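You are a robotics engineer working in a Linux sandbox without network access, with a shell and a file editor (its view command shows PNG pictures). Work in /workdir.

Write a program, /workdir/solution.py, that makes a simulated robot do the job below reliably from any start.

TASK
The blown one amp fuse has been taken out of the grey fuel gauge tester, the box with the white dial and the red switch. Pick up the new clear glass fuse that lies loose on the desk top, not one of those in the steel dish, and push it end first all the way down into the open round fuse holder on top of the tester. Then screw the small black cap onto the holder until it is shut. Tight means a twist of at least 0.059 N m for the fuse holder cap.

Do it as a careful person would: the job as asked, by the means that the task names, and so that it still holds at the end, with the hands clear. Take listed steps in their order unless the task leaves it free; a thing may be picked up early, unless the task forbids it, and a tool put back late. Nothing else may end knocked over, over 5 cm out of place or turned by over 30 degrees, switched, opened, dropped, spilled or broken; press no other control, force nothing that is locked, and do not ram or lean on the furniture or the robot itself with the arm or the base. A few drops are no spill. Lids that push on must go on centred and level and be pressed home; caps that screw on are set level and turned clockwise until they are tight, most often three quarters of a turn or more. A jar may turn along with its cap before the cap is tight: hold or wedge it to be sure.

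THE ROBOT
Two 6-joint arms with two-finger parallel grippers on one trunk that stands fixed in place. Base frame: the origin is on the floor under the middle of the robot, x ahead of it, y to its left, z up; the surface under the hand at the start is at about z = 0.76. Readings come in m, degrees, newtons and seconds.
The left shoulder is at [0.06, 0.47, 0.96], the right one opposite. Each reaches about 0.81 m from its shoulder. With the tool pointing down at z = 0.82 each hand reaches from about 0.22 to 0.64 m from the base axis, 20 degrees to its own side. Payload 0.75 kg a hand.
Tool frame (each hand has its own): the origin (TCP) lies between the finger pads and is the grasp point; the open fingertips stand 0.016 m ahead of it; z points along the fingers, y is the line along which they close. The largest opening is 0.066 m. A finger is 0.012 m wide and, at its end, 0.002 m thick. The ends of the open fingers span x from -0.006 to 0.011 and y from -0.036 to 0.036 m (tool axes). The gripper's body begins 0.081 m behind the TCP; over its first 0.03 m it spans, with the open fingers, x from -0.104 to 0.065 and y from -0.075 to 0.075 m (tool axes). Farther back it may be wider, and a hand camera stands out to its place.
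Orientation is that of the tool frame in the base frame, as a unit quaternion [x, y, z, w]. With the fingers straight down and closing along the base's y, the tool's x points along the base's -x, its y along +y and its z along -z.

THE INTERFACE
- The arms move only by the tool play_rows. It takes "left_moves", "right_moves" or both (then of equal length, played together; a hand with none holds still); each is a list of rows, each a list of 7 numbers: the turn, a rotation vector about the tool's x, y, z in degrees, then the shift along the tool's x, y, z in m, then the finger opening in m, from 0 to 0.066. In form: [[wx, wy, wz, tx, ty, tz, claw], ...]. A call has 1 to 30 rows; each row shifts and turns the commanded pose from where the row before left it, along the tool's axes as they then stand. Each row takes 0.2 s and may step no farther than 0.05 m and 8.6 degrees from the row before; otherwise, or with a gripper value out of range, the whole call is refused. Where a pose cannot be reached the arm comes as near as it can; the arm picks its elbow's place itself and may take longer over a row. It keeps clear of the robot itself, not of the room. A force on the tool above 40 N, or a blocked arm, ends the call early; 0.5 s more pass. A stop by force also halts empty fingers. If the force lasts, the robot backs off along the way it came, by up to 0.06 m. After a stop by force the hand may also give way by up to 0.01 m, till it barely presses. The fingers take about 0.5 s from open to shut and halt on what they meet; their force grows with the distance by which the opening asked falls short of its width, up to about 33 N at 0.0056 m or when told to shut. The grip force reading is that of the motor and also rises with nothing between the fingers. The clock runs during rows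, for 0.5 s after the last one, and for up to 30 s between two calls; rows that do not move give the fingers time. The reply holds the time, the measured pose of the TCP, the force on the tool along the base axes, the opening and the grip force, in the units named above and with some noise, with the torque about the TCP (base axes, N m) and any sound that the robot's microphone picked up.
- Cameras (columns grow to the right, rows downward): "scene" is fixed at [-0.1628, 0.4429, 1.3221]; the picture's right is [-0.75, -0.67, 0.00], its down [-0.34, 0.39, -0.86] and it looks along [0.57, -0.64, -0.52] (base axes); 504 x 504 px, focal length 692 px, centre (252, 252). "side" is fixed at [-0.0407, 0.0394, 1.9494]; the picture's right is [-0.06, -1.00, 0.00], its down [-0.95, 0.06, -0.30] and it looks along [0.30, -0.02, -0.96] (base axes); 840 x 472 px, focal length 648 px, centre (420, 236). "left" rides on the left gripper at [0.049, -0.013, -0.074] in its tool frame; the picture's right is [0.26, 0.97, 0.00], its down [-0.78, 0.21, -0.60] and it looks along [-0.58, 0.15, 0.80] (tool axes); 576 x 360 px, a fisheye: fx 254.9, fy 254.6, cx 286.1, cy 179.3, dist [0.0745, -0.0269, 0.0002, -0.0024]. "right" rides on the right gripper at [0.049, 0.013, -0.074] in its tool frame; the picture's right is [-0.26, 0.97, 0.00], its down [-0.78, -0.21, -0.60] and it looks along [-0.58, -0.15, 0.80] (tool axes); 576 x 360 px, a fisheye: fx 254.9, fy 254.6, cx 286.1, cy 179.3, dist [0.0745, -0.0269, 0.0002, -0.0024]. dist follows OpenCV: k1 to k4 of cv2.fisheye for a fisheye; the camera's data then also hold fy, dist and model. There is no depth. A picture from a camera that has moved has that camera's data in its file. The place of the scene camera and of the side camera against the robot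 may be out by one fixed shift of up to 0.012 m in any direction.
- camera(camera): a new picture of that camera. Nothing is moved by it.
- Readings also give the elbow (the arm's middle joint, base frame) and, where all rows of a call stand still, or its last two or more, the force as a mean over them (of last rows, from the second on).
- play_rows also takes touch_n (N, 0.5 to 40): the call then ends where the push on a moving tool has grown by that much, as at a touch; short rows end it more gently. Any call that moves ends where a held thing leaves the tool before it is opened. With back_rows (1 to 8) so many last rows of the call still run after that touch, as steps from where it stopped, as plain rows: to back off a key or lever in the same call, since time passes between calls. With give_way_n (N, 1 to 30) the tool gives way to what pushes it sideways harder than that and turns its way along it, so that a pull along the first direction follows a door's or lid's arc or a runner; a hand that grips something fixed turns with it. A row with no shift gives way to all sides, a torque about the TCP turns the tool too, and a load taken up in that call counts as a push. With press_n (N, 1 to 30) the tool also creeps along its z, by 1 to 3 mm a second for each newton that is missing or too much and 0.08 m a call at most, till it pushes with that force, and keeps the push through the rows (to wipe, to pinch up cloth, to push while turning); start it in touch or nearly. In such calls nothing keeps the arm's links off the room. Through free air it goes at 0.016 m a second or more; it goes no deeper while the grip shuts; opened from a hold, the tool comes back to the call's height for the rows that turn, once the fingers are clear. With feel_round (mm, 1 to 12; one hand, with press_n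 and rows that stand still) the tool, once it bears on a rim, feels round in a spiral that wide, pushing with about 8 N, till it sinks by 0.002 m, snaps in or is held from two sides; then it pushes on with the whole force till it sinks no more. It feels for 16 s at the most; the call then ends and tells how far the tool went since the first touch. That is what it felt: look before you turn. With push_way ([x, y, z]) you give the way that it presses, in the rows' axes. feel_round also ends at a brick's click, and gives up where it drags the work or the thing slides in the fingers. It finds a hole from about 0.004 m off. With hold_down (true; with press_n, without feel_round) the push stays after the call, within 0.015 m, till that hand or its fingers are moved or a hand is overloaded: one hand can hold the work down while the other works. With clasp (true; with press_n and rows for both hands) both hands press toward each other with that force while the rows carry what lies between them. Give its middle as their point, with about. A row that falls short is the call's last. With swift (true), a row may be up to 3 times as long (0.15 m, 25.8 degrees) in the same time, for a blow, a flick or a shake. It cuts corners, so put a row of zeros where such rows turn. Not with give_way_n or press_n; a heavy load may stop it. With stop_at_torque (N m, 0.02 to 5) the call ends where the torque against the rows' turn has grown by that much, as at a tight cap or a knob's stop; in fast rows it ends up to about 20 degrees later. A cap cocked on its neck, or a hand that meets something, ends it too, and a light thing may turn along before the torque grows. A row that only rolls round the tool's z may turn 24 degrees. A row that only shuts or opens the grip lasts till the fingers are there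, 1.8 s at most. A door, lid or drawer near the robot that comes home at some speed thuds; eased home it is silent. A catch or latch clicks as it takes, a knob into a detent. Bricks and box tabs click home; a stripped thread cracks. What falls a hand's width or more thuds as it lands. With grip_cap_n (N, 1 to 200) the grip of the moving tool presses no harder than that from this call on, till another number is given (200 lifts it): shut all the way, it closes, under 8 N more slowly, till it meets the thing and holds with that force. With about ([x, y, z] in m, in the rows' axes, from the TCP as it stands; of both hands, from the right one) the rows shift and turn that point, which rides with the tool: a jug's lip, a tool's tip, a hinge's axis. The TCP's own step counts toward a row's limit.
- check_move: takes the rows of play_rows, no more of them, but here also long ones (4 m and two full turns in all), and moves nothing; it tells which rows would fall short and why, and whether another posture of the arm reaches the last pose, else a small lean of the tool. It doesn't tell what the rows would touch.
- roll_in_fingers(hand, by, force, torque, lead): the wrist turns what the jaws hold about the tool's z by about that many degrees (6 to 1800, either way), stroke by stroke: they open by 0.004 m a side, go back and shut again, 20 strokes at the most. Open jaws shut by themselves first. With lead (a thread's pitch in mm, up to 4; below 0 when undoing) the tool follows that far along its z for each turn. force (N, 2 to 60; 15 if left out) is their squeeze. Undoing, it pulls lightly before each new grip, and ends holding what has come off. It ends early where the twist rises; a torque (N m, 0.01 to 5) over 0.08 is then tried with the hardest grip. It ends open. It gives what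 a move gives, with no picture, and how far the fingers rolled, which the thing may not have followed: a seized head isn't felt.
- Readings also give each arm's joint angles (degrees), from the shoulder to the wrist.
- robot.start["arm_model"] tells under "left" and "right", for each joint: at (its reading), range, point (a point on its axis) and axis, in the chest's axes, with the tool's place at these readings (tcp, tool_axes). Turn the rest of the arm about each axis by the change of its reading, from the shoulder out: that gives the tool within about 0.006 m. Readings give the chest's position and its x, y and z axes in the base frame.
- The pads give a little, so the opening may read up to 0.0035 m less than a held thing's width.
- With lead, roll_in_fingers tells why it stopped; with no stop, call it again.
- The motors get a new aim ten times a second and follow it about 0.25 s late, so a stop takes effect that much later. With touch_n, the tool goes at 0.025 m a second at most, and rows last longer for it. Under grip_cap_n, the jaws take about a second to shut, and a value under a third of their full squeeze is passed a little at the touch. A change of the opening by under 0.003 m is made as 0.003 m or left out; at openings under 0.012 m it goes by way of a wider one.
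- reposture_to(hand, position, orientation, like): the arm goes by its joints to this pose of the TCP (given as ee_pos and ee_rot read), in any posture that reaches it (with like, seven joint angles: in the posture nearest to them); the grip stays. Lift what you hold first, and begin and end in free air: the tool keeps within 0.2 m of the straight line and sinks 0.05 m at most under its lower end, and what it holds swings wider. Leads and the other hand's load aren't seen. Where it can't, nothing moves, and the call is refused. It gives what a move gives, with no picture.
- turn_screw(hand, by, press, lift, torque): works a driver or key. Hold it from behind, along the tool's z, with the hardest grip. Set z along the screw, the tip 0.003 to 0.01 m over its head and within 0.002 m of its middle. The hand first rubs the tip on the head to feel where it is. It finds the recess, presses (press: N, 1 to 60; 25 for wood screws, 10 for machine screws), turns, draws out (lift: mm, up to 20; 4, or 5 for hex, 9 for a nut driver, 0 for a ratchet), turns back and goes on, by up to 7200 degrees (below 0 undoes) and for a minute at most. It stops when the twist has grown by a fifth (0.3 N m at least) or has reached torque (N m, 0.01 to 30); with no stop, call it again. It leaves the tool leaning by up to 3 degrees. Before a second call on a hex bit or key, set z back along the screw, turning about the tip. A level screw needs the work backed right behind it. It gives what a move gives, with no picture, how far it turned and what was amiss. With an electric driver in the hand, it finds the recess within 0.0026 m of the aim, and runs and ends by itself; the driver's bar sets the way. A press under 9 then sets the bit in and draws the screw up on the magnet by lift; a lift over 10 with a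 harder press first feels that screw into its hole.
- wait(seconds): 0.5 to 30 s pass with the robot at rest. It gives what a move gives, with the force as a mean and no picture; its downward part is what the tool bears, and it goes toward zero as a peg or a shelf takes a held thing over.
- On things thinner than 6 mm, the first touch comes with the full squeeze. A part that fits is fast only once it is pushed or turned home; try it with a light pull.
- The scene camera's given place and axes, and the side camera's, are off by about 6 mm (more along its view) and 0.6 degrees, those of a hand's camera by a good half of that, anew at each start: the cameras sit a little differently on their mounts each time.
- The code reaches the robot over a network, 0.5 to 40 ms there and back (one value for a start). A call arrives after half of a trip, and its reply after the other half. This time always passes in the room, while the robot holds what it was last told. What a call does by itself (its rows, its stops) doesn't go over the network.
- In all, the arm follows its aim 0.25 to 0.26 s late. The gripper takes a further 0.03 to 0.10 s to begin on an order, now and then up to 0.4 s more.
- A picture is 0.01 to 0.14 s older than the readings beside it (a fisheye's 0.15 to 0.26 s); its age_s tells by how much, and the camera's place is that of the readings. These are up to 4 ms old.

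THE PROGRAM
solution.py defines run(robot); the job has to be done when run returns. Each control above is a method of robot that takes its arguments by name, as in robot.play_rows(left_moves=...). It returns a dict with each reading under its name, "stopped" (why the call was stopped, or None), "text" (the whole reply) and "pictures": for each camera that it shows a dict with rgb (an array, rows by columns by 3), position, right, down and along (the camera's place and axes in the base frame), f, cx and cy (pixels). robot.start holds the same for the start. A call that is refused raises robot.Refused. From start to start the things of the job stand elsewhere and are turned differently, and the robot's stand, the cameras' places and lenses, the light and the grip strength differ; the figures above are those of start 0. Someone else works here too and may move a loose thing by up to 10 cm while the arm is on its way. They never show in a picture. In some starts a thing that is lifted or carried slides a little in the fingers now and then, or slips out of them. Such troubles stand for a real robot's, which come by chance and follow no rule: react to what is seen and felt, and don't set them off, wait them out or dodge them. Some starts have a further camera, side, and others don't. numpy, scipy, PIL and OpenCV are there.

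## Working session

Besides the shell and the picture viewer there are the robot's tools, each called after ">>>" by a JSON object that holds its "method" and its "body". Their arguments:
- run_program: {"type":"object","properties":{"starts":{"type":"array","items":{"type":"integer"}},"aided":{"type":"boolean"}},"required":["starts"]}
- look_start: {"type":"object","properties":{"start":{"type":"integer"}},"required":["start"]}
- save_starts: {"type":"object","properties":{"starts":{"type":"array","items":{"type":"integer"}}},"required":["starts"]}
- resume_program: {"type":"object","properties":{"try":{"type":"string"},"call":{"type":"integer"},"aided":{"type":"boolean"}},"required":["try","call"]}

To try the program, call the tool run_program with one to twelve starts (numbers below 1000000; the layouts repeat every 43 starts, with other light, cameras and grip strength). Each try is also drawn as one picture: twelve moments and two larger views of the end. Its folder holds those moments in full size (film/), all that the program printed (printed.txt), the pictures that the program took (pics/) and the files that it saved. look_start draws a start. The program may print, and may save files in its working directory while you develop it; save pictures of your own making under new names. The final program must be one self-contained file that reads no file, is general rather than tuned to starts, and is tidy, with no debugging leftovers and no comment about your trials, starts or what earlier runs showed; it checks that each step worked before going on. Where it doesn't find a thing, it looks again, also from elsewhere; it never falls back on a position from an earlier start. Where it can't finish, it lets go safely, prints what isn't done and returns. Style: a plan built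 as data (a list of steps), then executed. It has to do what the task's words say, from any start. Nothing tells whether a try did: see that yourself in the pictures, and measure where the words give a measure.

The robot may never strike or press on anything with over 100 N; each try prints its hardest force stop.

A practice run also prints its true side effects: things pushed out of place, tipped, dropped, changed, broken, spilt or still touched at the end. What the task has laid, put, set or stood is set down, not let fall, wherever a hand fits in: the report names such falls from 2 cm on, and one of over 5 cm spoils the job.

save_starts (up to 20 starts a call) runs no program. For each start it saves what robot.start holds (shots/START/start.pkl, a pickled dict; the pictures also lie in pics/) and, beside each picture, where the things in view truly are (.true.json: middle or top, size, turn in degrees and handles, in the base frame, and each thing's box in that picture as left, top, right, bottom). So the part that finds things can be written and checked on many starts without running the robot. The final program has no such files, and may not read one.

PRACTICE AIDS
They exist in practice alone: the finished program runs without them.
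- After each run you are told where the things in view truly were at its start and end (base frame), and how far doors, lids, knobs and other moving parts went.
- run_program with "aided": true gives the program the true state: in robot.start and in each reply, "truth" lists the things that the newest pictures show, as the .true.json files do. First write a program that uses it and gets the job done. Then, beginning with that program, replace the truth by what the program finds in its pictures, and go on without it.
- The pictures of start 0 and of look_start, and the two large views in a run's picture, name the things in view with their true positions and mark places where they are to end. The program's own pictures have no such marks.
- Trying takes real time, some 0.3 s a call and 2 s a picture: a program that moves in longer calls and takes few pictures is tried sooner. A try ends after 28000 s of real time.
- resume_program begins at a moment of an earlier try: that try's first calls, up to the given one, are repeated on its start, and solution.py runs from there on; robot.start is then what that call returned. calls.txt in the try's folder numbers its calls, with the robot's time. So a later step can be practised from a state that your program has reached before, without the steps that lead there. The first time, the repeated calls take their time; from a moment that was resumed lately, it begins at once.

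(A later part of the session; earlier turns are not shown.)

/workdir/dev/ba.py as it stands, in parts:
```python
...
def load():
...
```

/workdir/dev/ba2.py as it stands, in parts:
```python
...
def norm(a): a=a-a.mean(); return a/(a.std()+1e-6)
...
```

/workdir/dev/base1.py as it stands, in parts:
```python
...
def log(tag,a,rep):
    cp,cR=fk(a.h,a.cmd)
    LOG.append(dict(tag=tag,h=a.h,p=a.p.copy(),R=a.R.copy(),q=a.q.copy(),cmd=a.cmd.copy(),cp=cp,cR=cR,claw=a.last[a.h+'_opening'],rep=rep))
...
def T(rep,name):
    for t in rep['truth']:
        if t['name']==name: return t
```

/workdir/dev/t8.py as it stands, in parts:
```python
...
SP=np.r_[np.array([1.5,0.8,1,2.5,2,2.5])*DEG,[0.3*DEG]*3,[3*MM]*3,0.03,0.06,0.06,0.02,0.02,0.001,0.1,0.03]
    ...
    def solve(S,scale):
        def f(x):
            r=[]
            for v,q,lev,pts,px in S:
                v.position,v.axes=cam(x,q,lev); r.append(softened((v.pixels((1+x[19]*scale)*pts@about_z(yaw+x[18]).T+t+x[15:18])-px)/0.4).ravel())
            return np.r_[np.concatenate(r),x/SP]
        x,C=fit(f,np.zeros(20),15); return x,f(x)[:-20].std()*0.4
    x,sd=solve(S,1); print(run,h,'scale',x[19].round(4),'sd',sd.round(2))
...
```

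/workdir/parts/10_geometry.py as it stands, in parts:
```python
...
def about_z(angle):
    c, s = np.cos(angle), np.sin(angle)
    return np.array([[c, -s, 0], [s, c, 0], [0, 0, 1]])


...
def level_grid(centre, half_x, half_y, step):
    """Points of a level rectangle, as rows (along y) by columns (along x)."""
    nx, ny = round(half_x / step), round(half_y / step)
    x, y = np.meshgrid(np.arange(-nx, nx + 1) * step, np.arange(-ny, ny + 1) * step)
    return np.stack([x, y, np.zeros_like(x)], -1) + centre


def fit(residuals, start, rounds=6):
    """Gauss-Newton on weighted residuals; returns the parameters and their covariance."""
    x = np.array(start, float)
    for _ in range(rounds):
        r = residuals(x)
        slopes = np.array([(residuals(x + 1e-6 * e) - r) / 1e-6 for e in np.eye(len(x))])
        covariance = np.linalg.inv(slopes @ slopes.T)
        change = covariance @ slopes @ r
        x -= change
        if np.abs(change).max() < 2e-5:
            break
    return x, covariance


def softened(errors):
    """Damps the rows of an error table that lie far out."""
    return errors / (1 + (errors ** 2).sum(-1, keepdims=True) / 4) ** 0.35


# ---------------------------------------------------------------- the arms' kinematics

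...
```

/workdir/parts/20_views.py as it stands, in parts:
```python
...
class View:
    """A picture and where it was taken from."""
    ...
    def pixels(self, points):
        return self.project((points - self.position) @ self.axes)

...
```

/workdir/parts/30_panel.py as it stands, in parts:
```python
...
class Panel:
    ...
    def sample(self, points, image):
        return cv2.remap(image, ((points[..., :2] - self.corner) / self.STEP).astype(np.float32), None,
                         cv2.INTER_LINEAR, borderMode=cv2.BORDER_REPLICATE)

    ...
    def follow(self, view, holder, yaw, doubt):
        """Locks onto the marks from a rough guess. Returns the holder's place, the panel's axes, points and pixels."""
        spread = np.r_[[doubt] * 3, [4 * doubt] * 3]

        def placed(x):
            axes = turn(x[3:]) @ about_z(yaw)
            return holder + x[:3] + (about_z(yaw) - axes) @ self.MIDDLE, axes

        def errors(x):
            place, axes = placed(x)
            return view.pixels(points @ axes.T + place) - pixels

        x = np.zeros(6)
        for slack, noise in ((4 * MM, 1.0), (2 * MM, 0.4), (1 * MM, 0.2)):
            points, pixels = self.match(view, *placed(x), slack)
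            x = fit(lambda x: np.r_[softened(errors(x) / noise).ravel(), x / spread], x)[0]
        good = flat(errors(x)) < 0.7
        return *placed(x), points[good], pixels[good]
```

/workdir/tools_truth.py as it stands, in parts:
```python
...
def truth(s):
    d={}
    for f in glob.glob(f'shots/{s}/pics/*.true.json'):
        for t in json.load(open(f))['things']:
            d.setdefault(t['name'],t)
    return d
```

```bash
cd /workdir && cat dev/t3.py dev/kin.py dev/base1.py dev/e2.py dev/geo.py; time python3 dev/t8.py
```

```text
from ba import *
from kin import *
E,N,P,S,TP=pickle.load(open('dev/E2.pkl','rb'))
A=rv([0,0,np.radians(2.4)]); sc=0.9945; o=np.array([0,-0.0024,0])
for e in E: e['pose']=(A@e['pose'][0],sc*A@(e['pose'][1]-o))
for e in E:
    if np.size(e['q'])==7:
        a=qread(e['h'],e['q']); e['q']=a; e['cmd']=ik(e['h'],e['cp'],e['cR'],a)
pickle.dump(E,open('dev/E3.pkl','wb'))
def mount(h):
    s=1 if h=='right' else -1
    R=np.array([[-0.2542*s,0.9671,0],[-0.7757,-0.204*s,-0.597],[-0.5774,-0.1517*s,0.8022]]).T; u,_,v=np.linalg.svd(R)
    return u@v,np.array([0.049,0.0132*s,-0.0735])
def grav(h,q):
    p,R,o,a=chain(h,q); pts=[((o[1]+o[2])/2,0.8,1),((o[2]+o[3])/2,0.8,2),(p-0.12*R[:,2]-0.015*R[:,0],0.7,5)]
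    return np.array([sum(a[j]@np.cross(c-o[j],[0,0,-9.8*m]) for c,m,k in pts if j<=k) for j in range(6)])
for run in sorted({e['run'] for e in E}):
  for h in SH:
    X=[e for e in E if e['run']==run and e['h']==h and e['n']>=8]
    if len(X)<5: continue
    Rm,pm=mount(h)
    for e in X:
        Rc,pc=campose(e['c']); R=Rc@Rm.T; q=ik(h,pc-R@pm,R,e['q']); e['qq']=q; e['tau']=grav(h,q)
    for mode in range(4):
        def f(x,raw=False):
            out=[]
            for e in X:
                q=e['qq']+x[:6]+(x[15:21]*e['tau'] if mode in(2,3) else 0)+(x[21:27]*np.tanh((e['cmd']-e['q'])/0.002) if mode==3 else 0)
                if mode==0: q=e['qq']
                p,R=fk(h,q); Rc=R@rv(x[6:9])@Rm; pc=p+R@(pm+x[9:12]); Rt,t=e['T']; Rt=Rt@rv([0,0,x[12]]); t=t+[x[13],x[14],0]
                Rw,pw=Rt@e['pose'][0],Rt@e['pose'][1]+t
                hole=Rc@Rw.T@(t+Rt@[-0.04,0.015,0]-pw)+pc-(t+Rt@[-0.04,0.015,0])
                out.append(np.r_[hole*1e3,Rot.from_matrix(Rw@Rc.T).as_rotvec(degrees=True)])
            out=np.array(out)
            if raw: return out
            return np.r_[(out/[0.3,0.3,0.3,0.3,0.3,0.2]).ravel(),x/np.r_[[0.05]*6,[0.01]*3,[0.004]*3,0.006,0.0004,0.0004,[0.02]*6,[0.01]*6]*(1 if mode else 1e4)]
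        x=least_squares(f,np.zeros(27),loss='soft_l1').x; r=f(x,True)
        print(run,h,len(X),mode,'mean',np.round(r.mean(0),1) if mode==0 else '','sd',np.round(r.std(0),2))
        if mode==3: print('   off',np.round(np.degrees(x[:6]),2),'mrot',np.round(np.degrees(x[6:9]),2),'mpos',np.round(x[9:12]*1e3,1),'comp',np.round(np.degrees(x[15:21]),2),'back',np.round(np.degrees(x[21:27]),2))
import numpy as np
from scipy.spatial.transform import Rotation as Rot
def Rz(a): c,s=np.cos(a),np.sin(a); return np.array([[c,-s,0],[s,c,0],[0,0,1.]])
def Ry(a): c,s=np.cos(a),np.sin(a); return np.array([[c,0,s],[0,1.,0],[-s,0,c]])
SH={'left':np.array([0.06,0.47,0.96]),'right':np.array([0.06,-0.47,0.96])}
UP=np.array([0.06,0,0.3]); FORE=0.3; HAND=0.1998
LIM=np.radians([[-175,175],[-104,70],[2,178],[-175,175],[-105,126],[-175,175]])
def qread(h,a):
    s=1 if h=='right' else -1
    return np.radians([s*a[0],a[1],a[3],s*a[4],a[5],s*a[6]])
def chain(h,q):
    R1=Rz(q[0]); R2=R1@Ry(q[1]); e=SH[h]+R2@UP; R3=R2@Ry(q[2]); w=e+R3[:,2]*FORE
    R4=R3@Rz(q[3]); R5=R4@Ry(q[4]); R6=R5@Rz(q[5]); p=w+R6[:,2]*HAND
    return p,R6,np.array([SH[h],SH[h],e,w,w,w]),np.array([R1[:,2],R1[:,1],R2[:,1],R3[:,2],R4[:,1],R5[:,2]])
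def fk(h,q): return chain(h,q)[:2]
def jac(h,q):
    p,R,o,a=chain(h,q); return np.vstack([np.cross(a,p-o).T,a.T])
def ik(h,p,R,near=None):
    w=p-R[:,2]*HAND-SH[h]; a=np.arctan2(w[1],w[0]); r=np.hypot(w[0],w[1]); d=np.linalg.norm(w); L=np.linalg.norm(UP); o=np.arctan2(UP[0],UP[2])
    c=(d*d-L*L-FORE**2)/(2*L*FORE)
    if abs(c)>1: return None
    b=np.arccos(c); q2=np.arctan2(r,w[2])-np.arctan2(FORE*np.sin(b),L+FORE*np.cos(b))-o; q3=b+o
    M=(Rz(a)@Ry(q2+q3)).T@R
    sol=[]
    for s in (1,-1):
        q5=s*np.arccos(np.clip(M[2,2],-1,1)); q4=np.arctan2(s*M[1,2],s*M[0,2]); q6=np.arctan2(s*M[2,1],-s*M[2,0])
        sol.append(np.array([a,q2,q3,q4,q5,q6]))
    return sol[0] if near is None else min(sol,key=lambda q:np.abs(q-near).sum())
import pickle, time
np.set_printoptions(precision=3, suppress=True, linewidth=150)
LOG=[]
def rv(v): return Rot.from_rotvec(v).as_matrix()
def tool(yaw=0.0, tilt=0.0):
    return rv([0,0,np.radians(yaw)])@np.diag([-1.,1,-1])@rv([0,np.radians(-tilt),0])
HULL=np.array([[x,y,z] for x,y,z in [(0.006,0.036,0.016),(-0.006,0.036,0.016),(0.006,-0.036,0.016),(-0.006,-0.036,0.016),(-0.104,0.03,-0.081),(-0.104,-0.03,-0.081),(-0.13,0,-0.12),(0.065,0.025,-0.07),(0.065,-0.025,-0.07),(0.03,0.075,-0.081),(0.03,-0.075,-0.081),(-0.03,0.075,-0.081),(-0.03,-0.075,-0.081)]])
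def low(h,q):
    p,R=fk(h,q); return (HULL@R.T+p)[:,2].min()
def ok(q,m=0.08): return q is not None and np.all(q>LIM[:,0]+m) and np.all(q<LIM[:,1]-m) and q[2]>np.radians(22)
BAND=np.radians([[-0.15,0.15],[-1.3,0.6],[-0.4,0.4],[-0.2,0.2],[-0.2,0.2],[-0.3,0.3]])
class Arm:
    def __init__(s,robot,h):
        s.r=robot; s.h=h; s.upd(robot.start); s.cmd=s.q.copy(); s.claw=min(0.066,max(0,s.last[h+'_opening']))
    def upd(s,rep):
        s.last=rep; s.p=np.array(rep[s.h+'_ee_pos']); s.R=Rot.from_quat(rep[s.h+'_ee_rot']).as_matrix()
        a=qread(s.h,rep[s.h+'_joint angles']); q=ik(s.h,s.p,s.R,a); s.q=a if q is None else a+np.clip(q-a,-0.001,0.001)
    def play(s,rows,**kw):
        rows=[[float(x) for x in r] for r in rows]
        for i in range(0,len(rows),30):
            rep=s.r.play_rows(**{s.h+'_moves':rows[i:i+30]},**kw); s.upd(rep); log('move',s,rep)
            if rep['stopped']: print('STOP',rep['stopped']); break
        return rep
    def sweep(s,q,step=0.03,ang=7.0,still=0,n=None,**kw):
        P=[fk(s.h,s.cmd+(q-s.cmd)*t) for t in np.linspace(0,1,9)]
        d=max(np.linalg.norm(a[0]-b[0]) for a,b in zip(P,P[1:]))*8; w=max(Rot.from_matrix(a[1].T@b[1]).magnitude() for a,b in zip(P,P[1:]))*8
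        n=n or max(1,int(np.ceil(max(d/step,np.degrees(w)/ang,np.degrees(np.abs(q-s.cmd).max())/10))))
        P=[fk(s.h,s.cmd+(q-s.cmd)*t) for t in np.linspace(0,1,n+1)]
        rows=[list(Rot.from_matrix(a[1].T@b[1]).as_rotvec(degrees=True))+list(a[1].T@(b[0]-a[0]))+[s.claw] for a,b in zip(P,P[1:])]
        s.cmd=q.copy()
        return s.play(rows+[[0]*6+[s.claw]]*still,**kw)
    def go(s,p,R,**kw):
        q=ik(s.h,np.array(p,float),R,s.cmd); return s.sweep(q,**kw)
    def settle(s,p,R,n=5,verbose=True):
        g=ik(s.h,np.array(p,float),R,s.cmd); errs=[(s.p-p)*1e3]
        for i in range(n):
            e=g-s.q; lag=s.cmd-s.q
            want=np.where(e>0,np.maximum(lag,BAND[:,1]),np.minimum(lag,BAND[:,0]))
            new=np.where(np.abs(e)>np.radians([0.04,0.04,0.06,0.12,0.1,0.3]),g+want,s.cmd)
            q0=s.q.copy(); s.sweep(new,still=1); errs.append((s.p-p)*1e3)
            if verbose: print('   e',np.degrees(e),'moved',np.degrees(s.q-q0),'lag',np.degrees(s.cmd-s.q))
        print(' settle',np.round(np.array(errs),1).tolist())
    def wait(s,t=0.5):
        rep=s.r.wait(seconds=t); s.upd(rep); log('wait',s,rep); return rep
    def grip(s,c,n=1,**kw):
        s.claw=c; rep=s.play([[0]*6+[c]]*n,**kw); print('grip',c,rep[s.h+'_opening'],rep[s.h+'_grip_force']); return rep
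    def pic(s,tag='',cam=None):
        rep=s.r.camera(camera=cam or s.h); log('pic '+tag,s,rep); return rep['pictures'][cam or s.h]
    def park(s):
        a=s.cmd[0]*0.5; p=SH[s.h]+[0.22*np.cos(a),0.22*np.sin(a),0.12]
        up=ik(s.h,SH[s.h]+[0.35*np.cos(s.cmd[0]),0.35*np.sin(s.cmd[0]),0.08],tool(np.degrees(s.cmd[0])))
        s.sweep(up); s.sweep(ik(s.h,p,tool(np.degrees(a))))
def log(tag,a,rep):
    cp,cR=fk(a.h,a.cmd)
    LOG.append(dict(tag=tag,h=a.h,p=a.p.copy(),R=a.R.copy(),q=a.q.copy(),cmd=a.cmd.copy(),cp=cp,cR=cR,claw=a.last[a.h+'_opening'],rep=rep))
def dump():
    pickle.dump(LOG,open('log.pkl','wb'))
def T(rep,name):
    for t in rep['truth']:
        if t['name']==name: return t
def run(robot):
    try:
        arms={h:Arm(robot,h) for h in SH}
        for a in arms.values(): a.park()
        t=T(robot.start,'tester fuse holder'); hold=np.array(t['top'][:2]+[0.81]); Rt=rv([0,0,np.radians(t['yaw'])])
        rng=np.random.default_rng(int(abs(t['yaw'])))
        for h,a in arms.items():
            if np.linalg.norm((hold-SH[h])[:2])>0.62: continue
            for k in range(14):
                for _ in range(5000):
                    R=tool(rng.uniform(-180,180),rng.choice([0,0,-20,-45,-45,20]))
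                    p=hold+Rt@[rng.uniform(-0.06,0.01),rng.uniform(-0.01,0.03),rng.uniform(0.06,0.11)]
                    q=ik(h,p,R,a.cmd)
                    if ok(q) and q[4]>0.4 and abs(q[3])<1.5 and min(low(h,a.cmd+(q-a.cmd)*u) for u in np.linspace(0.1,1,20))>0.862: break
                else: continue
                a.sweep(q); e0=a.p-p; a.wait(); e1=a.p-p; 
                print(h,k,'err',e0*1e3,e1*1e3,'lag',np.degrees(a.cmd-a.q))
                a.pic('tester')
                if k%4==1:
                    a.settle(p,R,4); a.pic('tester')
                    p2=p+rng.uniform(-0.002,0.002,3); a.settle(p2,R,4); a.pic('tester')
            a.park()
            for c in [0.03,0.012,0.0]:
                a.grip(c,2); a.pic('fingers')
            a.grip(0.066)
    finally:
        dump()
import numpy as np, cv2, pickle, json, glob
from scipy.spatial.transform import Rotation as Rot
np.set_printoptions(precision=4, suppress=True, linewidth=170)
def rv(v): return Rot.from_rotvec(v).as_matrix()
def proj(c,P):
    x,y,z=P[...,0],P[...,1],P[...,2]
    if 'dist' in c:
        r=np.hypot(x,y)+1e-12; t=np.arctan2(r,z); k=c['dist']; t2=t*t
        s=t*(1+t2*(k[0]+t2*(k[1]+t2*(k[2]+t2*k[3]))))/r
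        return np.stack([c['cx']+c['f']*x*s,c['cy']+c['fy']*y*s],-1)
    return np.stack([c['cx']+c['f']*x/z,c['cy']+c['f']*y/z],-1)
def ray(c,uv):
    uv=np.asarray(uv,float); x=(uv[...,0]-c['cx'])/c['f']; y=(uv[...,1]-c['cy'])/c.get('fy',c['f'])
    if 'dist' in c:
        d=np.hypot(x,y)+1e-12; t=d.copy(); k=c['dist']
        for _ in range(12):
            t2=t*t; t=d/(1+t2*(k[0]+t2*(k[1]+t2*(k[2]+t2*k[3]))))
        return np.stack([x/d*np.sin(t),y/d*np.sin(t),np.cos(t)],-1)
    v=np.stack([x,y,np.ones_like(x)],-1); return v/np.linalg.norm(v,axis=-1,keepdims=True)
def campose(c):
    R=np.array([c['right'],c['down'],c['along']]).T; u,_,v=np.linalg.svd(R)
    return u@v,np.array(c['position'])
def sample(img,uv):
    return cv2.remap(img,uv[...,0].astype(np.float32),uv[...,1].astype(np.float32),cv2.INTER_CUBIC)
def pics(run):
    out=[]
    for e in pickle.load(open(f'runs/{run}/log.pkl','rb')):
        if e['tag'].startswith('pic'):
            e['c']=list(e['rep']['pictures'].values())[0]; e['truth']={t['name']:t for t in e['rep'].get('truth',[])}; out.append(e)
    return out
006_start2 left scale 0.1819 sd 3.09
  off [  3.28   6.32  -8.98   3.79 -15.82 -13.98] mr [-0.02 -0.91 -0.49] mp [ 12.91  12.68 -16.71] sag [-0.13  0.48  0.  ] t [22.15 38.07  3.13] sd 2.83
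     sub mp [ 42.92 -16.16  22.99] [0.21 0.59 0.35]
     sub mp [ -8.76 -27.27  10.34] [-0.6  -0.09  0.29]
     sub mp [ 40.31 -25.32   6.09] [-0.79 -0.52  0.32]
006_start2 right scale 0.24 sd 3.44
  off [ -1.14 -10.95  -5.65  17.73   6.8   -1.88] mr [-0.21 -3.13 -0.5 ] mp [-17.41  23.55 -36.42] sag [-0.11  0.08  0.03] t [-44.58 -35.36  -1.36] sd 2.41
     sub mp [ 63.44 -13.38  33.58] [0.44 3.11 0.68]
     sub mp [ 30.95 -26.1   28.47] [-0.21  3.26  0.44]
     sub mp [ 27.73 -26.8   30.  ] [-0.28  1.63  0.67]
006_start7 left scale -0.058 sd 2.98
  off [ -6.32   7.62  -1.58 -30.18 -62.99 -20.8 ] mr [-1.31 -2.43 -0.23] mp [ 21.1  -14.23  13.7 ] sag [-0.02 -0.08  0.01] t [-25.31 237.41   2.74] sd 3.63
     sub mp [-13.2   14.45  -8.66] [1.19 1.82 0.53]
     sub mp [-47.03  19.93  -8.22] [1.  1.3 0.4]
     sub mp [-51.06  17.61 -11.59] [1.12 1.6  0.3 ]
006_start11 left scale -0.0297 sd 1.78
  off [13.76  5.05  4.81 -9.6  36.13 32.98] mr [-3.51 -2.74 -0.58] mp [107.02  34.11  -6.52] sag [ 0.1  -0.09  0.07] t [-152.37 -480.48    1.75] sd 3.54
     sub mp [-79.98 -36.64  -5.94] [4.22 2.96 1.  ]
     sub mp [-64.28 -56.68   7.06] [4.01 5.21 0.54]
     sub mp [-62.67 -55.81  12.3 ] [4.74 5.03 0.7 ]
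006_start11 right scale -0.0189 sd 2.73
  off [  4.29 -10.01  -7.96 -10.62 -17.65 -19.79] mr [-1.36  3.05 -0.38] mp [ 47.03  16.97 -17.17] sag [-0.09  0.25  0.11] t [144.45 275.76  -0.85] sd 2.29
     sub mp [-16.04  -4.43   4.95] [ 0.49 -1.59  0.06]
     sub mp [ -3.65 -52.01  21.03] [ 2.1  -2.2   0.73]
     sub mp [ -6.66 -42.95  12.77] [ 2.82 -2.83  1.19]
real	0m18.303s
user	0m18.170s
sys	0m0.389s
```

```bash
cd /workdir && python3 - <<'E'
import re
s=open('parts/10_geometry.py').read()
a=s.index('def fit('); b=s.index('# ---------------------------------------------------------------- the arms')
s=s[:a]+'''def fit(errors, spread, start=None, rounds=8):
    """Robust least squares. Errors come as rows in units of their noise; spread is the parameters' own doubt."""
    x = np.zeros(len(spread)) if start is None else np.array(start, float)
    for _ in range(rounds):
        e = errors(x)
        size = np.linalg.norm(e, axis=-1, keepdims=True)
        weight = (1 + (size / max(2, 2 * np.median(size) if size.size else 0)) ** 2) ** -0.5
        slopes = np.array([((errors(x + 1e-6 * unit) - e) * weight).ravel() * 1e6 for unit in np.eye(len(x))])
        change = np.linalg.solve(slopes @ slopes.T + np.diag(spread ** -2.0), slopes @ (e * weight).ravel() + x / spread ** 2)
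        x -= change
        if np.abs(change).max() < 2e-5:
            break
    return x


'''+s[b:]
open('parts/10_geometry.py','w').write(s)
s=open('parts/30_panel.py').read()
s=s.replace("x = fit(lambda x: np.r_[softened(errors(x) / noise).ravel(), x / spread], x)[0]","x = fit(lambda x: errors(x) / noise, spread, x)")
open('parts/30_panel.py','w').write(s)
s=open('dev/t8.py').read()
s=s.replace("r.append(softened((v.pixels((1+x[19]*scale)*pts@about_z(yaw+x[18]).T+t+x[15:18])-px)/0.4).ravel())","r.append((v.pixels((1+x[19]*scale)*pts@about_z(yaw+x[18]).T+t+x[15:18])-px)/0.4)")
s=s.replace("return np.r_[np.concatenate(r),x/SP]","return np.concatenate(r)").replace("x,C=fit(f,np.zeros(20),15); return x,f(x)[:-20].std()*0.4","x=fit(f,SP,None,15); return x,f(x).std()*0.4")
open('dev/t8.py','w').write(s)
E
time python3 dev/t8.py
```

```text
006_start2 left scale 0.0021 sd 0.22
  off [-0.48  0.55 -0.83  3.02 -0.08 -1.88] mr [ 0.18  0.02 -0.04] mp [0.88 1.32 1.6 ] sag [0.   0.04 0.03] t [ 7.84  5.29 -0.38] sd 0.23
     sub mp [ 0.54 -0.26 -0.57] [-0.11 -0.15  0.  ]
     sub mp [ 0.47  0.46 -0.03] [ 0.14 -0.13 -0.01]
     sub mp [ 0.46  0.13 -0.44] [ 0.05 -0.13  0.  ]
006_start2 right scale 0.0013 sd 0.26
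  off [ 0.32  0.12  0.24 -1.6  -1.34  0.54] mr [-0.07  0.01  0.02] mp [-0.88 -1.84 -1.13] sag [-0.01 -0.02  0.02] t [ 5.01 -1.51  0.76] sd 0.26
     sub mp [-0.5  -0.16  0.51] [-0.07  0.12 -0.  ]
     sub mp [-0.73  0.46 -0.78] [ 0.17  0.22 -0.01]
     sub mp [-0.4  -0.24  1.22] [-0.02  0.13 -0.  ]
006_start7 left scale 0.0058 sd 0.8
  off [ 0.19  0.13 -0.3  -2.19 -1.15  2.26] mr [ 0.17 -0.28  0.02] mp [-4.77  2.14  2.24] sag [-0.    0.01  0.03] t [ 1.5  -5.8  -0.33] sd 0.81
     sub mp [ 0.53  0.74 -1.11] [ 0.24 -0.16 -0.01]
     sub mp [ 0.03 -0.07 -1.06] [0.01 0.05 0.  ]
     sub mp [-0.15  0.05 -0.28] [ 0.06  0.05 -0.  ]
006_start11 left scale 0.0036 sd 0.27
  off [-0.53  0.2  -0.65  1.28 -3.26 -3.58] mr [-0.35 -0.21 -0.03] mp [-1.21 -1.98  0.36] sag [-0.01  0.04  0.04] t [13.07 -0.03  1.34] sd 0.28
     sub mp [-0.61  0.4  -0.18] [ 0.2   0.22 -0.  ]
     sub mp [ 0.23  0.02 -0.49] [ 0.12 -0.06 -0.  ]
     sub mp [ 0.09 -0.27 -0.67] [-0.07  0.01  0.  ]
006_start11 right scale 0.0034 sd 0.38
  off [-0.41 -0.37  0.08  2.6  -0.05 -1.1 ] mr [ 0.17 -0.24  0.  ] mp [ 2.48 -1.47  0.68] sag [0.02 0.02 0.02] t [-5.18  4.32  0.36] sd 0.39
     sub mp [-0.01  0.19 -1.79] [ 0.03  0.03 -0.  ]
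     sub mp [-0.55  0.35  0.08] [ 0.09  0.18 -0.  ]
     sub mp [-0.25 -0.69 -0.72] [-0.28  0.16  0.01]
real	0m11.953s
user	0m11.939s
sys	0m0.344s
```

View /workdir/view/a.png

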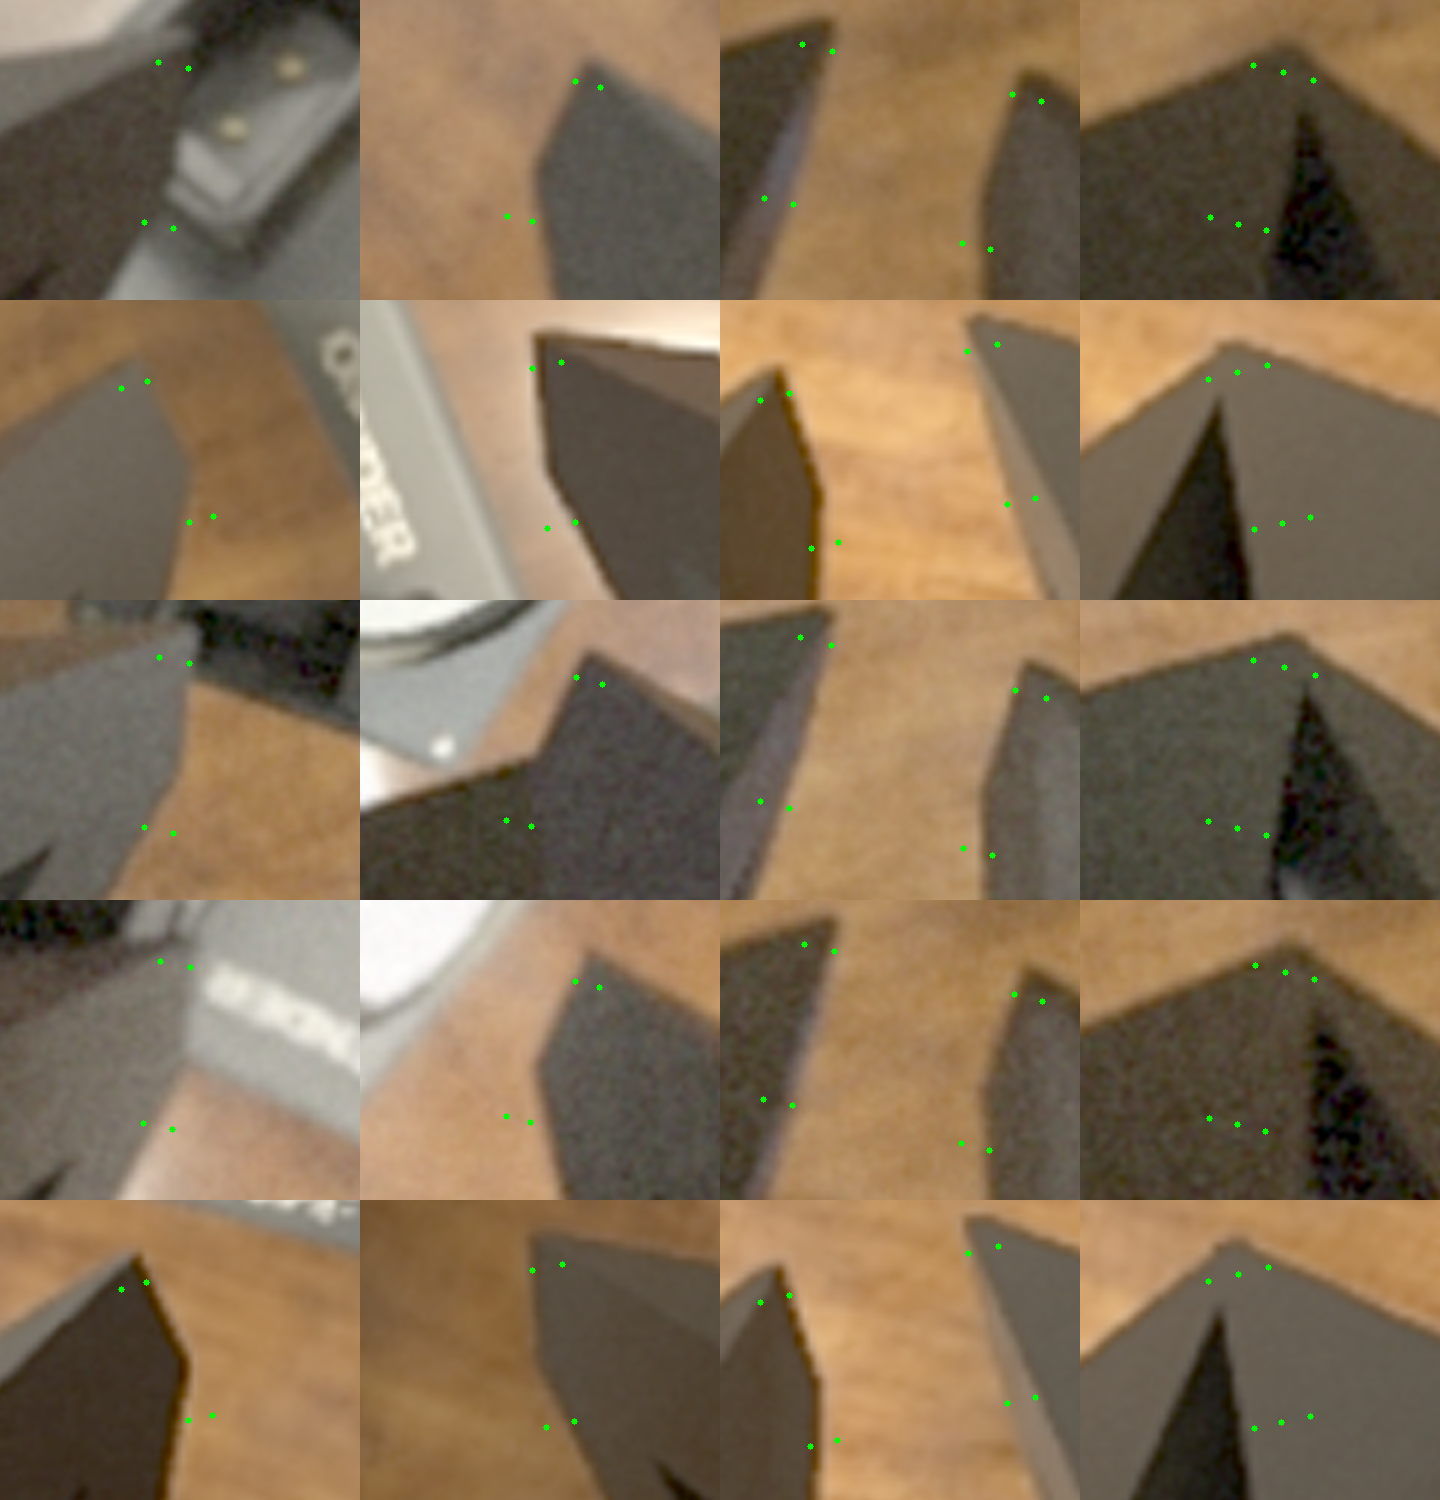

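```bash
cd /workdir && cat > dev/lib.py <<'E'
import pickle,time,glob,sys,json
exec(''.join(open(f).read() for f in sorted(glob.glob('/workdir/parts/[1-8]*.py'))))
np.set_printoptions(precision=2,suppress=True,linewidth=170)
sys.path.insert(0,'/workdir')
from tools_truth import truth
def start(s): return pickle.load(open(f'/workdir/shots/{s}/start.pkl','rb'))
def show(im,k=1,g=1.0):
    im=np.asarray(im,np.float32)
    if im.ndim==2: im=np.dstack([im]*3)
    im=(255*(np.clip(im,0,255)/255)**g).astype(np.uint8)[...,::-1]
    return np.ascontiguousarray(cv2.resize(im,None,fx=k,fy=k,interpolation=cv2.INTER_CUBIC) if k!=1 else im)
def sheet(ims,cols,path='/workdir/view/a.png'):
    h=max(i.shape[0] for i in ims); w=max(i.shape[1] for i in ims); rows=(len(ims)+cols-1)//cols
    o=np.zeros((rows*(h+2),cols*(w+2),3),np.uint8)
    for n,i in enumerate(ims): y,x=(n//cols)*(h+2),(n%cols)*(w+2); o[y:y+i.shape[0],x:x+i.shape[1]]=i
    cv2.imwrite(path,o)
def label(im,t): cv2.putText(im,str(t),(2,11),0,0.4,(0,255,255),1); return im
E
cat tools_truth.py; cat > dev/u1.py <<'E'
exec(open('dev/lib.py').read())
o=[]
for s in range(0,30,2):
    st=start(s); T=truth(s); f=np.array(T['one amp fuse']['middle'] if 'middle' in T['one amp fuse'] else T['one amp fuse']['pos'])
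    for c in ('scene','side','left','right'):
        v=View(st['pictures'][c]); col,sh=v.sample(level_grid(f+[0.03,-0.01,0],0.085,0.045,0.001)); o.append(label(show(col*(0.5+0.5*sh[...,None])),f'{s} {c}'))
sheet(o,8)
print(T['one amp fuse'],T['fuse holder cap'])
E
python3 dev/u1.py
```

```text
import json,glob,pickle
def truth(s):
    d={}
    for f in glob.glob(f'shots/{s}/pics/*.true.json'):
        for t in json.load(open(f))['things']:
            d.setdefault(t['name'],t)
    return dTraceback (most recent call last):
  File "/workdir/dev/u1.py", line 4, in <module>
    st=start(s); T=truth(s); f=np.array(T['one amp fuse']['middle'] if 'middle' in T['one amp fuse'] else T['one amp fuse']['pos'])
                                                                                                          ~~~~~~~~~~~~~~~~~^^^^^^^
KeyError: 'pos'
```

```bash
cd /workdir && python3 -c "
from tools_truth import truth
T=truth(0)
for k in ('one amp fuse','fuse holder cap','tester fuse holder','fuel gauge tester','fuse dish'): print(T[k])
print(list(T))"; ls dev parts
```

```text
{'name': 'one amp fuse', 'centre': [0.37, -0.06, 0.763], 'size': [0.006, 0.006, 0.032], 'yaw': -90.0, 'tilt': 90, 'foot_top_z': [0.759, 0.767]}
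{'name': 'fuse holder cap', 'centre': [0.44, -0.08, 0.77], 'size': [0.017, 0.017, 0.02], 'yaw': -90.0, 'tilt': 0, 'foot_top_z': [0.76, 0.78], 'box': [462, 165, 471, 177]}
{'name': 'tester fuse holder', 'top': [0.288, 0.033, 0.794], 'size': [0.009, 0.009], 'yaw': -102.0}
{'name': 'fuel gauge tester', 'centre': [0.327, 0.078, 0.795], 'size': [0.15, 0.106, 0.07], 'yaw': -102.0, 'tilt': 0, 'foot_top_z': [0.76, 0.83], 'box': [343, 203, 430, 264]}
{'name': 'fuse dish', 'centre': [0.61, -0.065, 0.77], 'size': [0.1, 0.098, 0.019], 'yaw': -90.0, 'tilt': 0, 'foot_top_z': [0.76, 0.779], 'box': [427, 70, 477, 115]}
['one amp fuse', 'tester fuse holder', 'fuel gauge tester', 'fuel gauge needle', 'tester switch', 'tester battery', 'fuse holder cap', 'test probe', 'smoked five amp fuse', 'red lead plug', 'five amp fuse', 'fuse dish', 'fifteen amp fuse', 'black lead plug', 'smoked one amp fuse']
dev:
CAL.pkl
E.pkl
E2.pkl
E3.pkl
ba.py
ba2.py
base0.py
base1.py
e1.py
e2.py
geo.py
kin.py
lib.py
mean.pkl
sheet.py
t1.py
t2.py
t3.py
t4.py
t5.py
t6.py
t7.py
t8.py
u1.py

parts:
10_geometry.py
20_views.py
30_panel.py
```

```bash
cd /workdir && sed -i "s/f=np.array(T\['one amp fuse'\]\['middle'\].*$/f=np.array(T['one amp fuse']['centre'])/" dev/u1.py && python3 dev/u1.py
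```

```text
{'name': 'one amp fuse', 'centre': [0.37, -0.16, 0.763], 'size': [0.006, 0.006, 0.032], 'yaw': -90.0, 'tilt': 90, 'foot_top_z': [0.759, 0.767], 'box': [353, 232, 367, 245]} {'name': 'fuse holder cap', 'centre': [0.44, -0.18, 0.77], 'size': [0.017, 0.017, 0.02], 'yaw': -90.0, 'tilt': 0, 'foot_top_z': [0.76, 0.78], 'box': [319, 246, 330, 258]}
```

View /workdir/view/a.png

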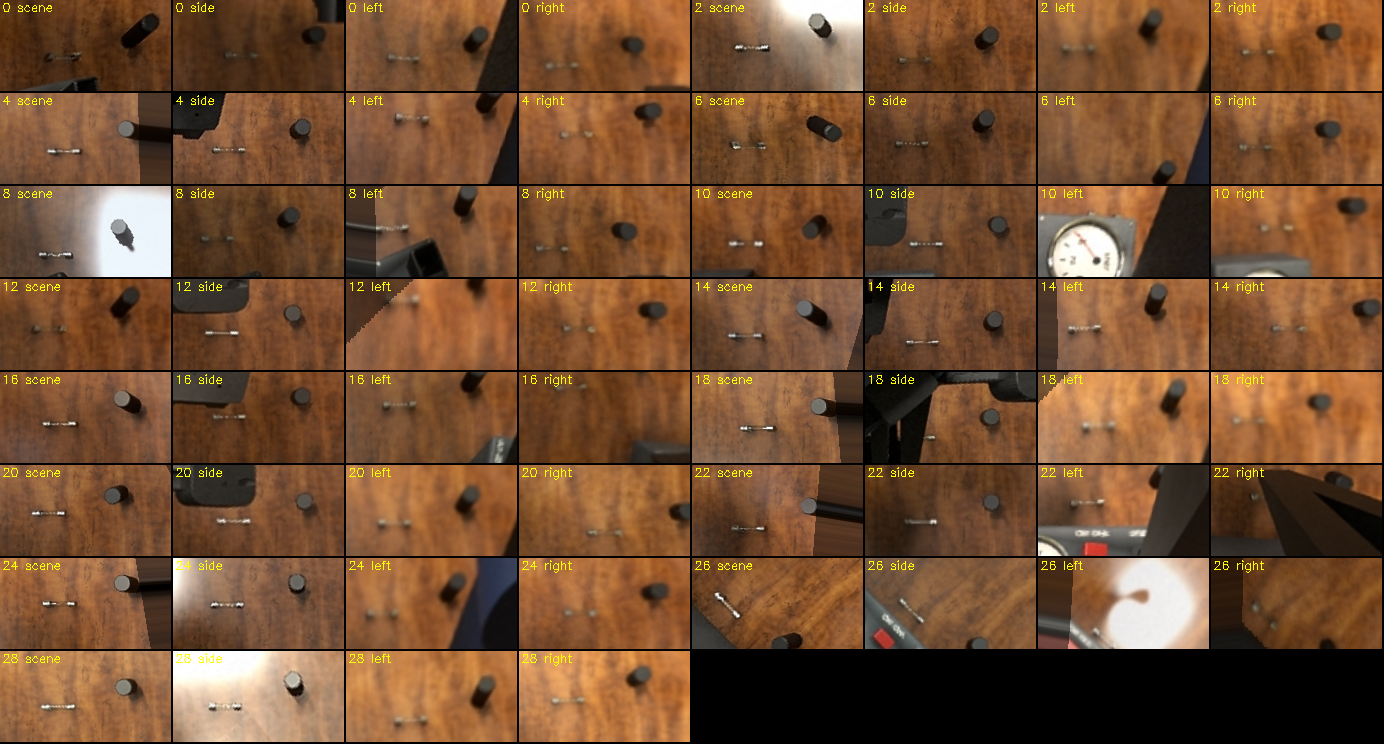

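```bash
cd /workdir && python3 -c "
from tools_truth import truth
import numpy as np
for s in range(0,30,3):
    T=truth(s); d=np.array(T['fuse dish']['centre']) if 'fuse dish' in T else 0
    print(s,d,[(k,(np.array(t['centre'])-d).round(3).tolist()) for k,t in T.items() if k.endswith('amp fuse')])
print(sorted({k for s in range(30) for k in truth(s)}))
"; cat > dev/u2.py <<'E'
exec(open('dev/lib.py').read())
L=pickle.load(open('runs/005_start0/log.pkl','rb'))
for i,e in enumerate(L):
    if e['tag'].startswith('pic'): print(i,e['tag'],e['p'].round(3),e['claw'])
E
python3 dev/u2.py
```

```text
0 [ 0.61  -0.065  0.77 ] [('one amp fuse', [-0.24, 0.005, -0.007]), ('smoked five amp fuse', [0.0, -0.023, -0.003]), ('five amp fuse', [0.0, 0.001, -0.003]), ('fifteen amp fuse', [0.004, -0.011, -0.003]), ('smoked one amp fuse', [0.025, -0.005, -0.003])]
3 [ 0.66  -0.115  0.77 ] [('one amp fuse', [-0.24, 0.005, -0.007]), ('five amp fuse', [0.0, 0.001, -0.003]), ('smoked five amp fuse', [0.0, -0.023, -0.003]), ('fifteen amp fuse', [0.004, -0.011, -0.003]), ('smoked one amp fuse', [0.025, -0.005, -0.003])]
6 [ 0.61  -0.115  0.77 ] [('one amp fuse', [-0.24, 0.005, -0.007]), ('smoked five amp fuse', [0.0, -0.023, -0.003]), ('five amp fuse', [0.0, 0.001, -0.003]), ('fifteen amp fuse', [0.004, -0.011, -0.003]), ('smoked one amp fuse', [0.025, -0.005, -0.003])]
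9 0 [('one amp fuse', [0.42, -0.11, 0.763]), ('smoked five amp fuse', [0.66, -0.138, 0.767])]
12 0 [('one amp fuse', [0.42, -0.11, 0.763]), ('smoked five amp fuse', [0.66, -0.138, 0.767])]
15 [ 0.61  -0.065  0.77 ] [('one amp fuse', [-0.24, 0.005, -0.007]), ('smoked five amp fuse', [0.0, -0.023, -0.003]), ('five amp fuse', [0.0, 0.001, -0.003]), ('fifteen amp fuse', [0.004, -0.011, -0.003])]
18 0 [('one amp fuse', [0.37, -0.16, 0.763]), ('five amp fuse', [0.61, -0.164, 0.767])]
21 [ 0.66  -0.015  0.77 ] [('one amp fuse', [-0.24, 0.005, -0.007]), ('smoked five amp fuse', [0.0, -0.023, -0.003]), ('five amp fuse', [0.0, 0.001, -0.003]), ('fifteen amp fuse', [0.004, -0.011, -0.003])]
24 [ 0.66  -0.115  0.77 ] [('one amp fuse', [-0.24, 0.005, -0.007]), ('five amp fuse', [0.0, 0.001, -0.003]), ('smoked five amp fuse', [0.0, -0.023, -0.003]), ('fifteen amp fuse', [0.004, -0.011, -0.003]), ('smoked one amp fuse', [0.025, -0.005, -0.003])]
27 0 [('one amp fuse', [0.37, -0.06, 0.763]), ('smoked five amp fuse', [0.61, -0.088, 0.767])]
['black lead plug', 'fifteen amp fuse', 'five amp fuse', 'fuel gauge needle', 'fuel gauge tester', 'fuse dish', 'fuse holder cap', 'keyboard tray', 'monitor power key', 'monitor screen', 'multimeter', 'multimeter dial', 'one amp fuse', 'red lead plug', 'smoked five amp fuse', 'smoked one amp fuse', 'solder dispenser', 'soldering iron', 'test lead', 'test probe', 'tester battery', 'tester fuse holder', 'tester switch']Traceback (most recent call last):
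  File "/workdir/dev/u2.py", line 4, in <module>
    if e['tag'].startswith('pic'): print(i,e['tag'],e['p'].round(3),e['claw'])
                                                                    ~^^^^^^^^
KeyError: 'claw'
```

```bash
cd /workdir && python3 - <<'E'
from tools_truth import truth
import numpy as np
for s in [0,1,2,3,4,5,8,9,16,17,21,22,26]:
    T=truth(s); f=np.array(T['one amp fuse']['centre']); print(s,'fuse',f[:2],'hold',T['tester fuse holder']['top'][:2],T['tester fuse holder']['yaw'],[(k,t['centre'][:2],t['size'],t['foot_top_z'][1]) for k,t in T.items() if 'centre' in t and 'foot_top_z' in t and t['foot_top_z'][1]>0.785 and not k.startswith(('tester','fuel'))])
E
sed -n 1,60p runs/005_start0/calls.txt | cut -c1-150 | head -40; python3 - <<'E'
import pickle
L=pickle.load(open('/workdir/runs/005_start0/log.pkl','rb'))
for i,e in enumerate(L):
    if e['tag'].startswith('pic'): print(i,e['tag'],e['p'].round(3),list(e))
E
```

```text
0 fuse [ 0.37 -0.06] hold [0.288, 0.033] -102.0 [('red lead plug', [0.628, 0.27], [0.022, 0.009, 0.032], 0.813), ('black lead plug', [0.61, 0.302], [0.01, 0.022, 0.032], 0.813)]
1 fuse [ 0.37 -0.06] hold [0.412, 0.127] 52.0 [('black lead plug', [0.61, 0.302], [0.01, 0.022, 0.032], 0.813), ('red lead plug', [0.628, 0.27], [0.022, 0.009, 0.032], 0.813), ('multimeter', [0.678, 0.31], [0.088, 0.168, 0.04], 0.8)]
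2 fuse [ 0.37 -0.11] hold [0.321, 0.052] 180.0 [('black lead plug', [0.61, 0.252], [0.01, 0.022, 0.032], 0.813), ('red lead plug', [0.628, 0.22], [0.022, 0.009, 0.032], 0.813)]
3 fuse [ 0.42 -0.11] hold [0.35, 0.076] -163.0 [('black lead plug', [0.66, 0.252], [0.01, 0.022, 0.032], 0.813)]
4 fuse [ 0.37 -0.11] hold [0.338, 0.018] -101.0 [('black lead plug', [0.61, 0.252], [0.01, 0.022, 0.032], 0.813), ('red lead plug', [0.628, 0.22], [0.022, 0.009, 0.032], 0.813), ('multimeter', [0.677, 0.261], [0.088, 0.168, 0.04], 0.8)]
5 fuse [ 0.42 -0.11] hold [0.437, 0.057] -90.0 [('black lead plug', [0.66, 0.252], [0.01, 0.022, 0.032], 0.813), ('red lead plug', [0.678, 0.22], [0.022, 0.009, 0.032], 0.813)]
8 fuse [ 0.37 -0.06] hold [0.35, 0.022] -111.0 [('red lead plug', [0.628, 0.27], [0.022, 0.009, 0.032], 0.813), ('black lead plug', [0.61, 0.302], [0.01, 0.022, 0.032], 0.813)]
9 fuse [ 0.42 -0.11] hold [0.394, 0.14] 94.0 [('black lead plug', [0.66, 0.252], [0.01, 0.022, 0.032], 0.813), ('red lead plug', [0.678, 0.22], [0.022, 0.009, 0.032], 0.813), ('multimeter', [0.727, 0.261], [0.088, 0.168, 0.04], 0.8)]
16 fuse [ 0.37 -0.11] hold [0.454, -0.024] -81.0 [('black lead plug', [0.61, 0.252], [0.01, 0.022, 0.032], 0.813), ('red lead plug', [0.628, 0.22], [0.022, 0.009, 0.032], 0.813), ('multimeter', [0.678, 0.26], [0.088, 0.168, 0.04], 0.8)]
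17 fuse [ 0.42 -0.11] hold [0.302, 0.058] -175.0 [('black lead plug', [0.66, 0.252], [0.01, 0.022, 0.032], 0.813), ('red lead plug', [0.678, 0.22], [0.022, 0.009, 0.032], 0.813)]
21 fuse [ 0.42 -0.01] hold [0.437, 0.122] 16.0 [('black lead plug', [0.66, 0.352], [0.01, 0.022, 0.032], 0.813), ('red lead plug', [0.678, 0.32], [0.022, 0.009, 0.032], 0.813)]
22 fuse [ 0.42 -0.01] hold [0.453, 0.06] 3.0 [('red lead plug', [0.678, 0.32], [0.022, 0.009, 0.032], 0.813), ('black lead plug', [0.66, 0.352], [0.01, 0.022, 0.032], 0.813)]
26 fuse [0.339 0.255] hold [0.33, 0.314] 45.0 [('red lead plug', [0.289, 0.671], [0.022, 0.009, 0.032], 0.813), ('black lead plug', [0.253, 0.68], [0.01, 0.022, 0.032], 0.813)]
1 0.8 s play_rows
2 1.5 s play_rows
3 2.3 s play_rows
4 4.8 s play_rows
5 7.0 s play_rows
6 7.0 s camera
7 8.6 s play_rows
8 8.6 s camera
9 10.2 s play_rows
10 10.2 s camera
11 11.8 s play_rows
12 11.8 s camera
13 13.9 s play_rows
14 14.0 s camera
15 15.2 s play_rows
16 15.2 s camera
17 17.5 s play_rows
18 17.6 s camera
19 19.7 s play_rows
20 19.8 s camera
21 25.1 s play_rows
22 25.2 s camera
23 27.3 s play_rows
24 27.4 s camera
25 29.3 s play_rows
26 29.4 s camera
27 31.5 s play_rows
28 31.6 s camera
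29 33.7 s play_rows
30 33.7 s camera
31 36.1 s play_rows
32 36.1 s camera
33 38.7 s play_rows
34 38.7 s camera
35 39.9 s play_rows
36 39.9 s camera
37 40.7 s play_rows
38 40.7 s camera
39 41.5 s play_rows
40 42.2 s play_rows
5 pic tester [0.306 0.038 0.913] ['tag', 'h', 'p', 'R', 'q', 'cp', 'cR', 'rep']
7 pic tester [0.322 0.05  0.873] ['tag', 'h', 'p', 'R', 'q', 'cp', 'cR', 'rep']
9 pic tester [0.317 0.057 0.855] ['tag', 'h', 'p', 'R', 'q', 'cp', 'cR', 'rep']
11 pic tester [0.307 0.037 0.843] ['tag', 'h', 'p', 'R', 'q', 'cp', 'cR', 'rep']
13 pic tester [0.307 0.038 0.876] ['tag', 'h', 'p', 'R', 'q', 'cp', 'cR', 'rep']
15 pic tester [0.308 0.038 0.857] ['tag', 'h', 'p', 'R', 'q', 'cp', 'cR', 'rep']
17 pic tester [0.304 0.038 0.882] ['tag', 'h', 'p', 'R', 'q', 'cp', 'cR', 'rep']
19 pic tester [0.306 0.039 0.862] ['tag', 'h', 'p', 'R', 'q', 'cp', 'cR', 'rep']
21 pic tester [0.306 0.038 0.872] ['tag', 'h', 'p', 'R', 'q', 'cp', 'cR', 'rep']
23 pic tester [0.305 0.04  0.862] ['tag', 'h', 'p', 'R', 'q', 'cp', 'cR', 'rep']
25 pic holder [0.288 0.03  0.844] ['tag', 'h', 'p', 'R', 'q', 'cp', 'cR', 'rep']
27 pic holder [0.288 0.032 0.844] ['tag', 'h', 'p', 'R', 'q', 'cp', 'cR', 'rep']
29 pic holder [0.289 0.031 0.845] ['tag', 'h', 'p', 'R', 'q', 'cp', 'cR', 'rep']
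31 pic holder [0.289 0.031 0.842] ['tag', 'h', 'p', 'R', 'q', 'cp', 'cR', 'rep']
33 pic fuse [ 0.368 -0.06   0.903] ['tag', 'h', 'p', 'R', 'q', 'cp', 'cR', 'rep']
35 pic fuse [ 0.371 -0.057  0.839] ['tag', 'h', 'p', 'R', 'q', 'cp', 'cR', 'rep']
37 pic fuse [ 0.371 -0.057  0.809] ['tag', 'h', 'p', 'R', 'q', 'cp', 'cR', 'rep']
63 pic cap [ 0.438 -0.078  0.833] ['tag', 'h', 'p', 'R', 'q', 'cp', 'cR', 'rep']
65 pic cap [ 0.44  -0.082  0.807] ['tag', 'h', 'p', 'R', 'q', 'cp', 'cR', 'rep']
68 pic fingers [ 0.396 -0.152  0.838] ['tag', 'h', 'p', 'R', 'q', 'cp', 'cR', 'rep']
70 pic fingers [ 0.396 -0.152  0.838] ['tag', 'h', 'p', 'R', 'q', 'cp', 'cR', 'rep']
72 pic fingers [ 0.397 -0.151  0.84 ] ['tag', 'h', 'p', 'R', 'q', 'cp', 'cR', 'rep']
74 pic fingers [ 0.397 -0.151  0.84 ] ['tag', 'h', 'p', 'R', 'q', 'cp', 'cR', 'rep']
```

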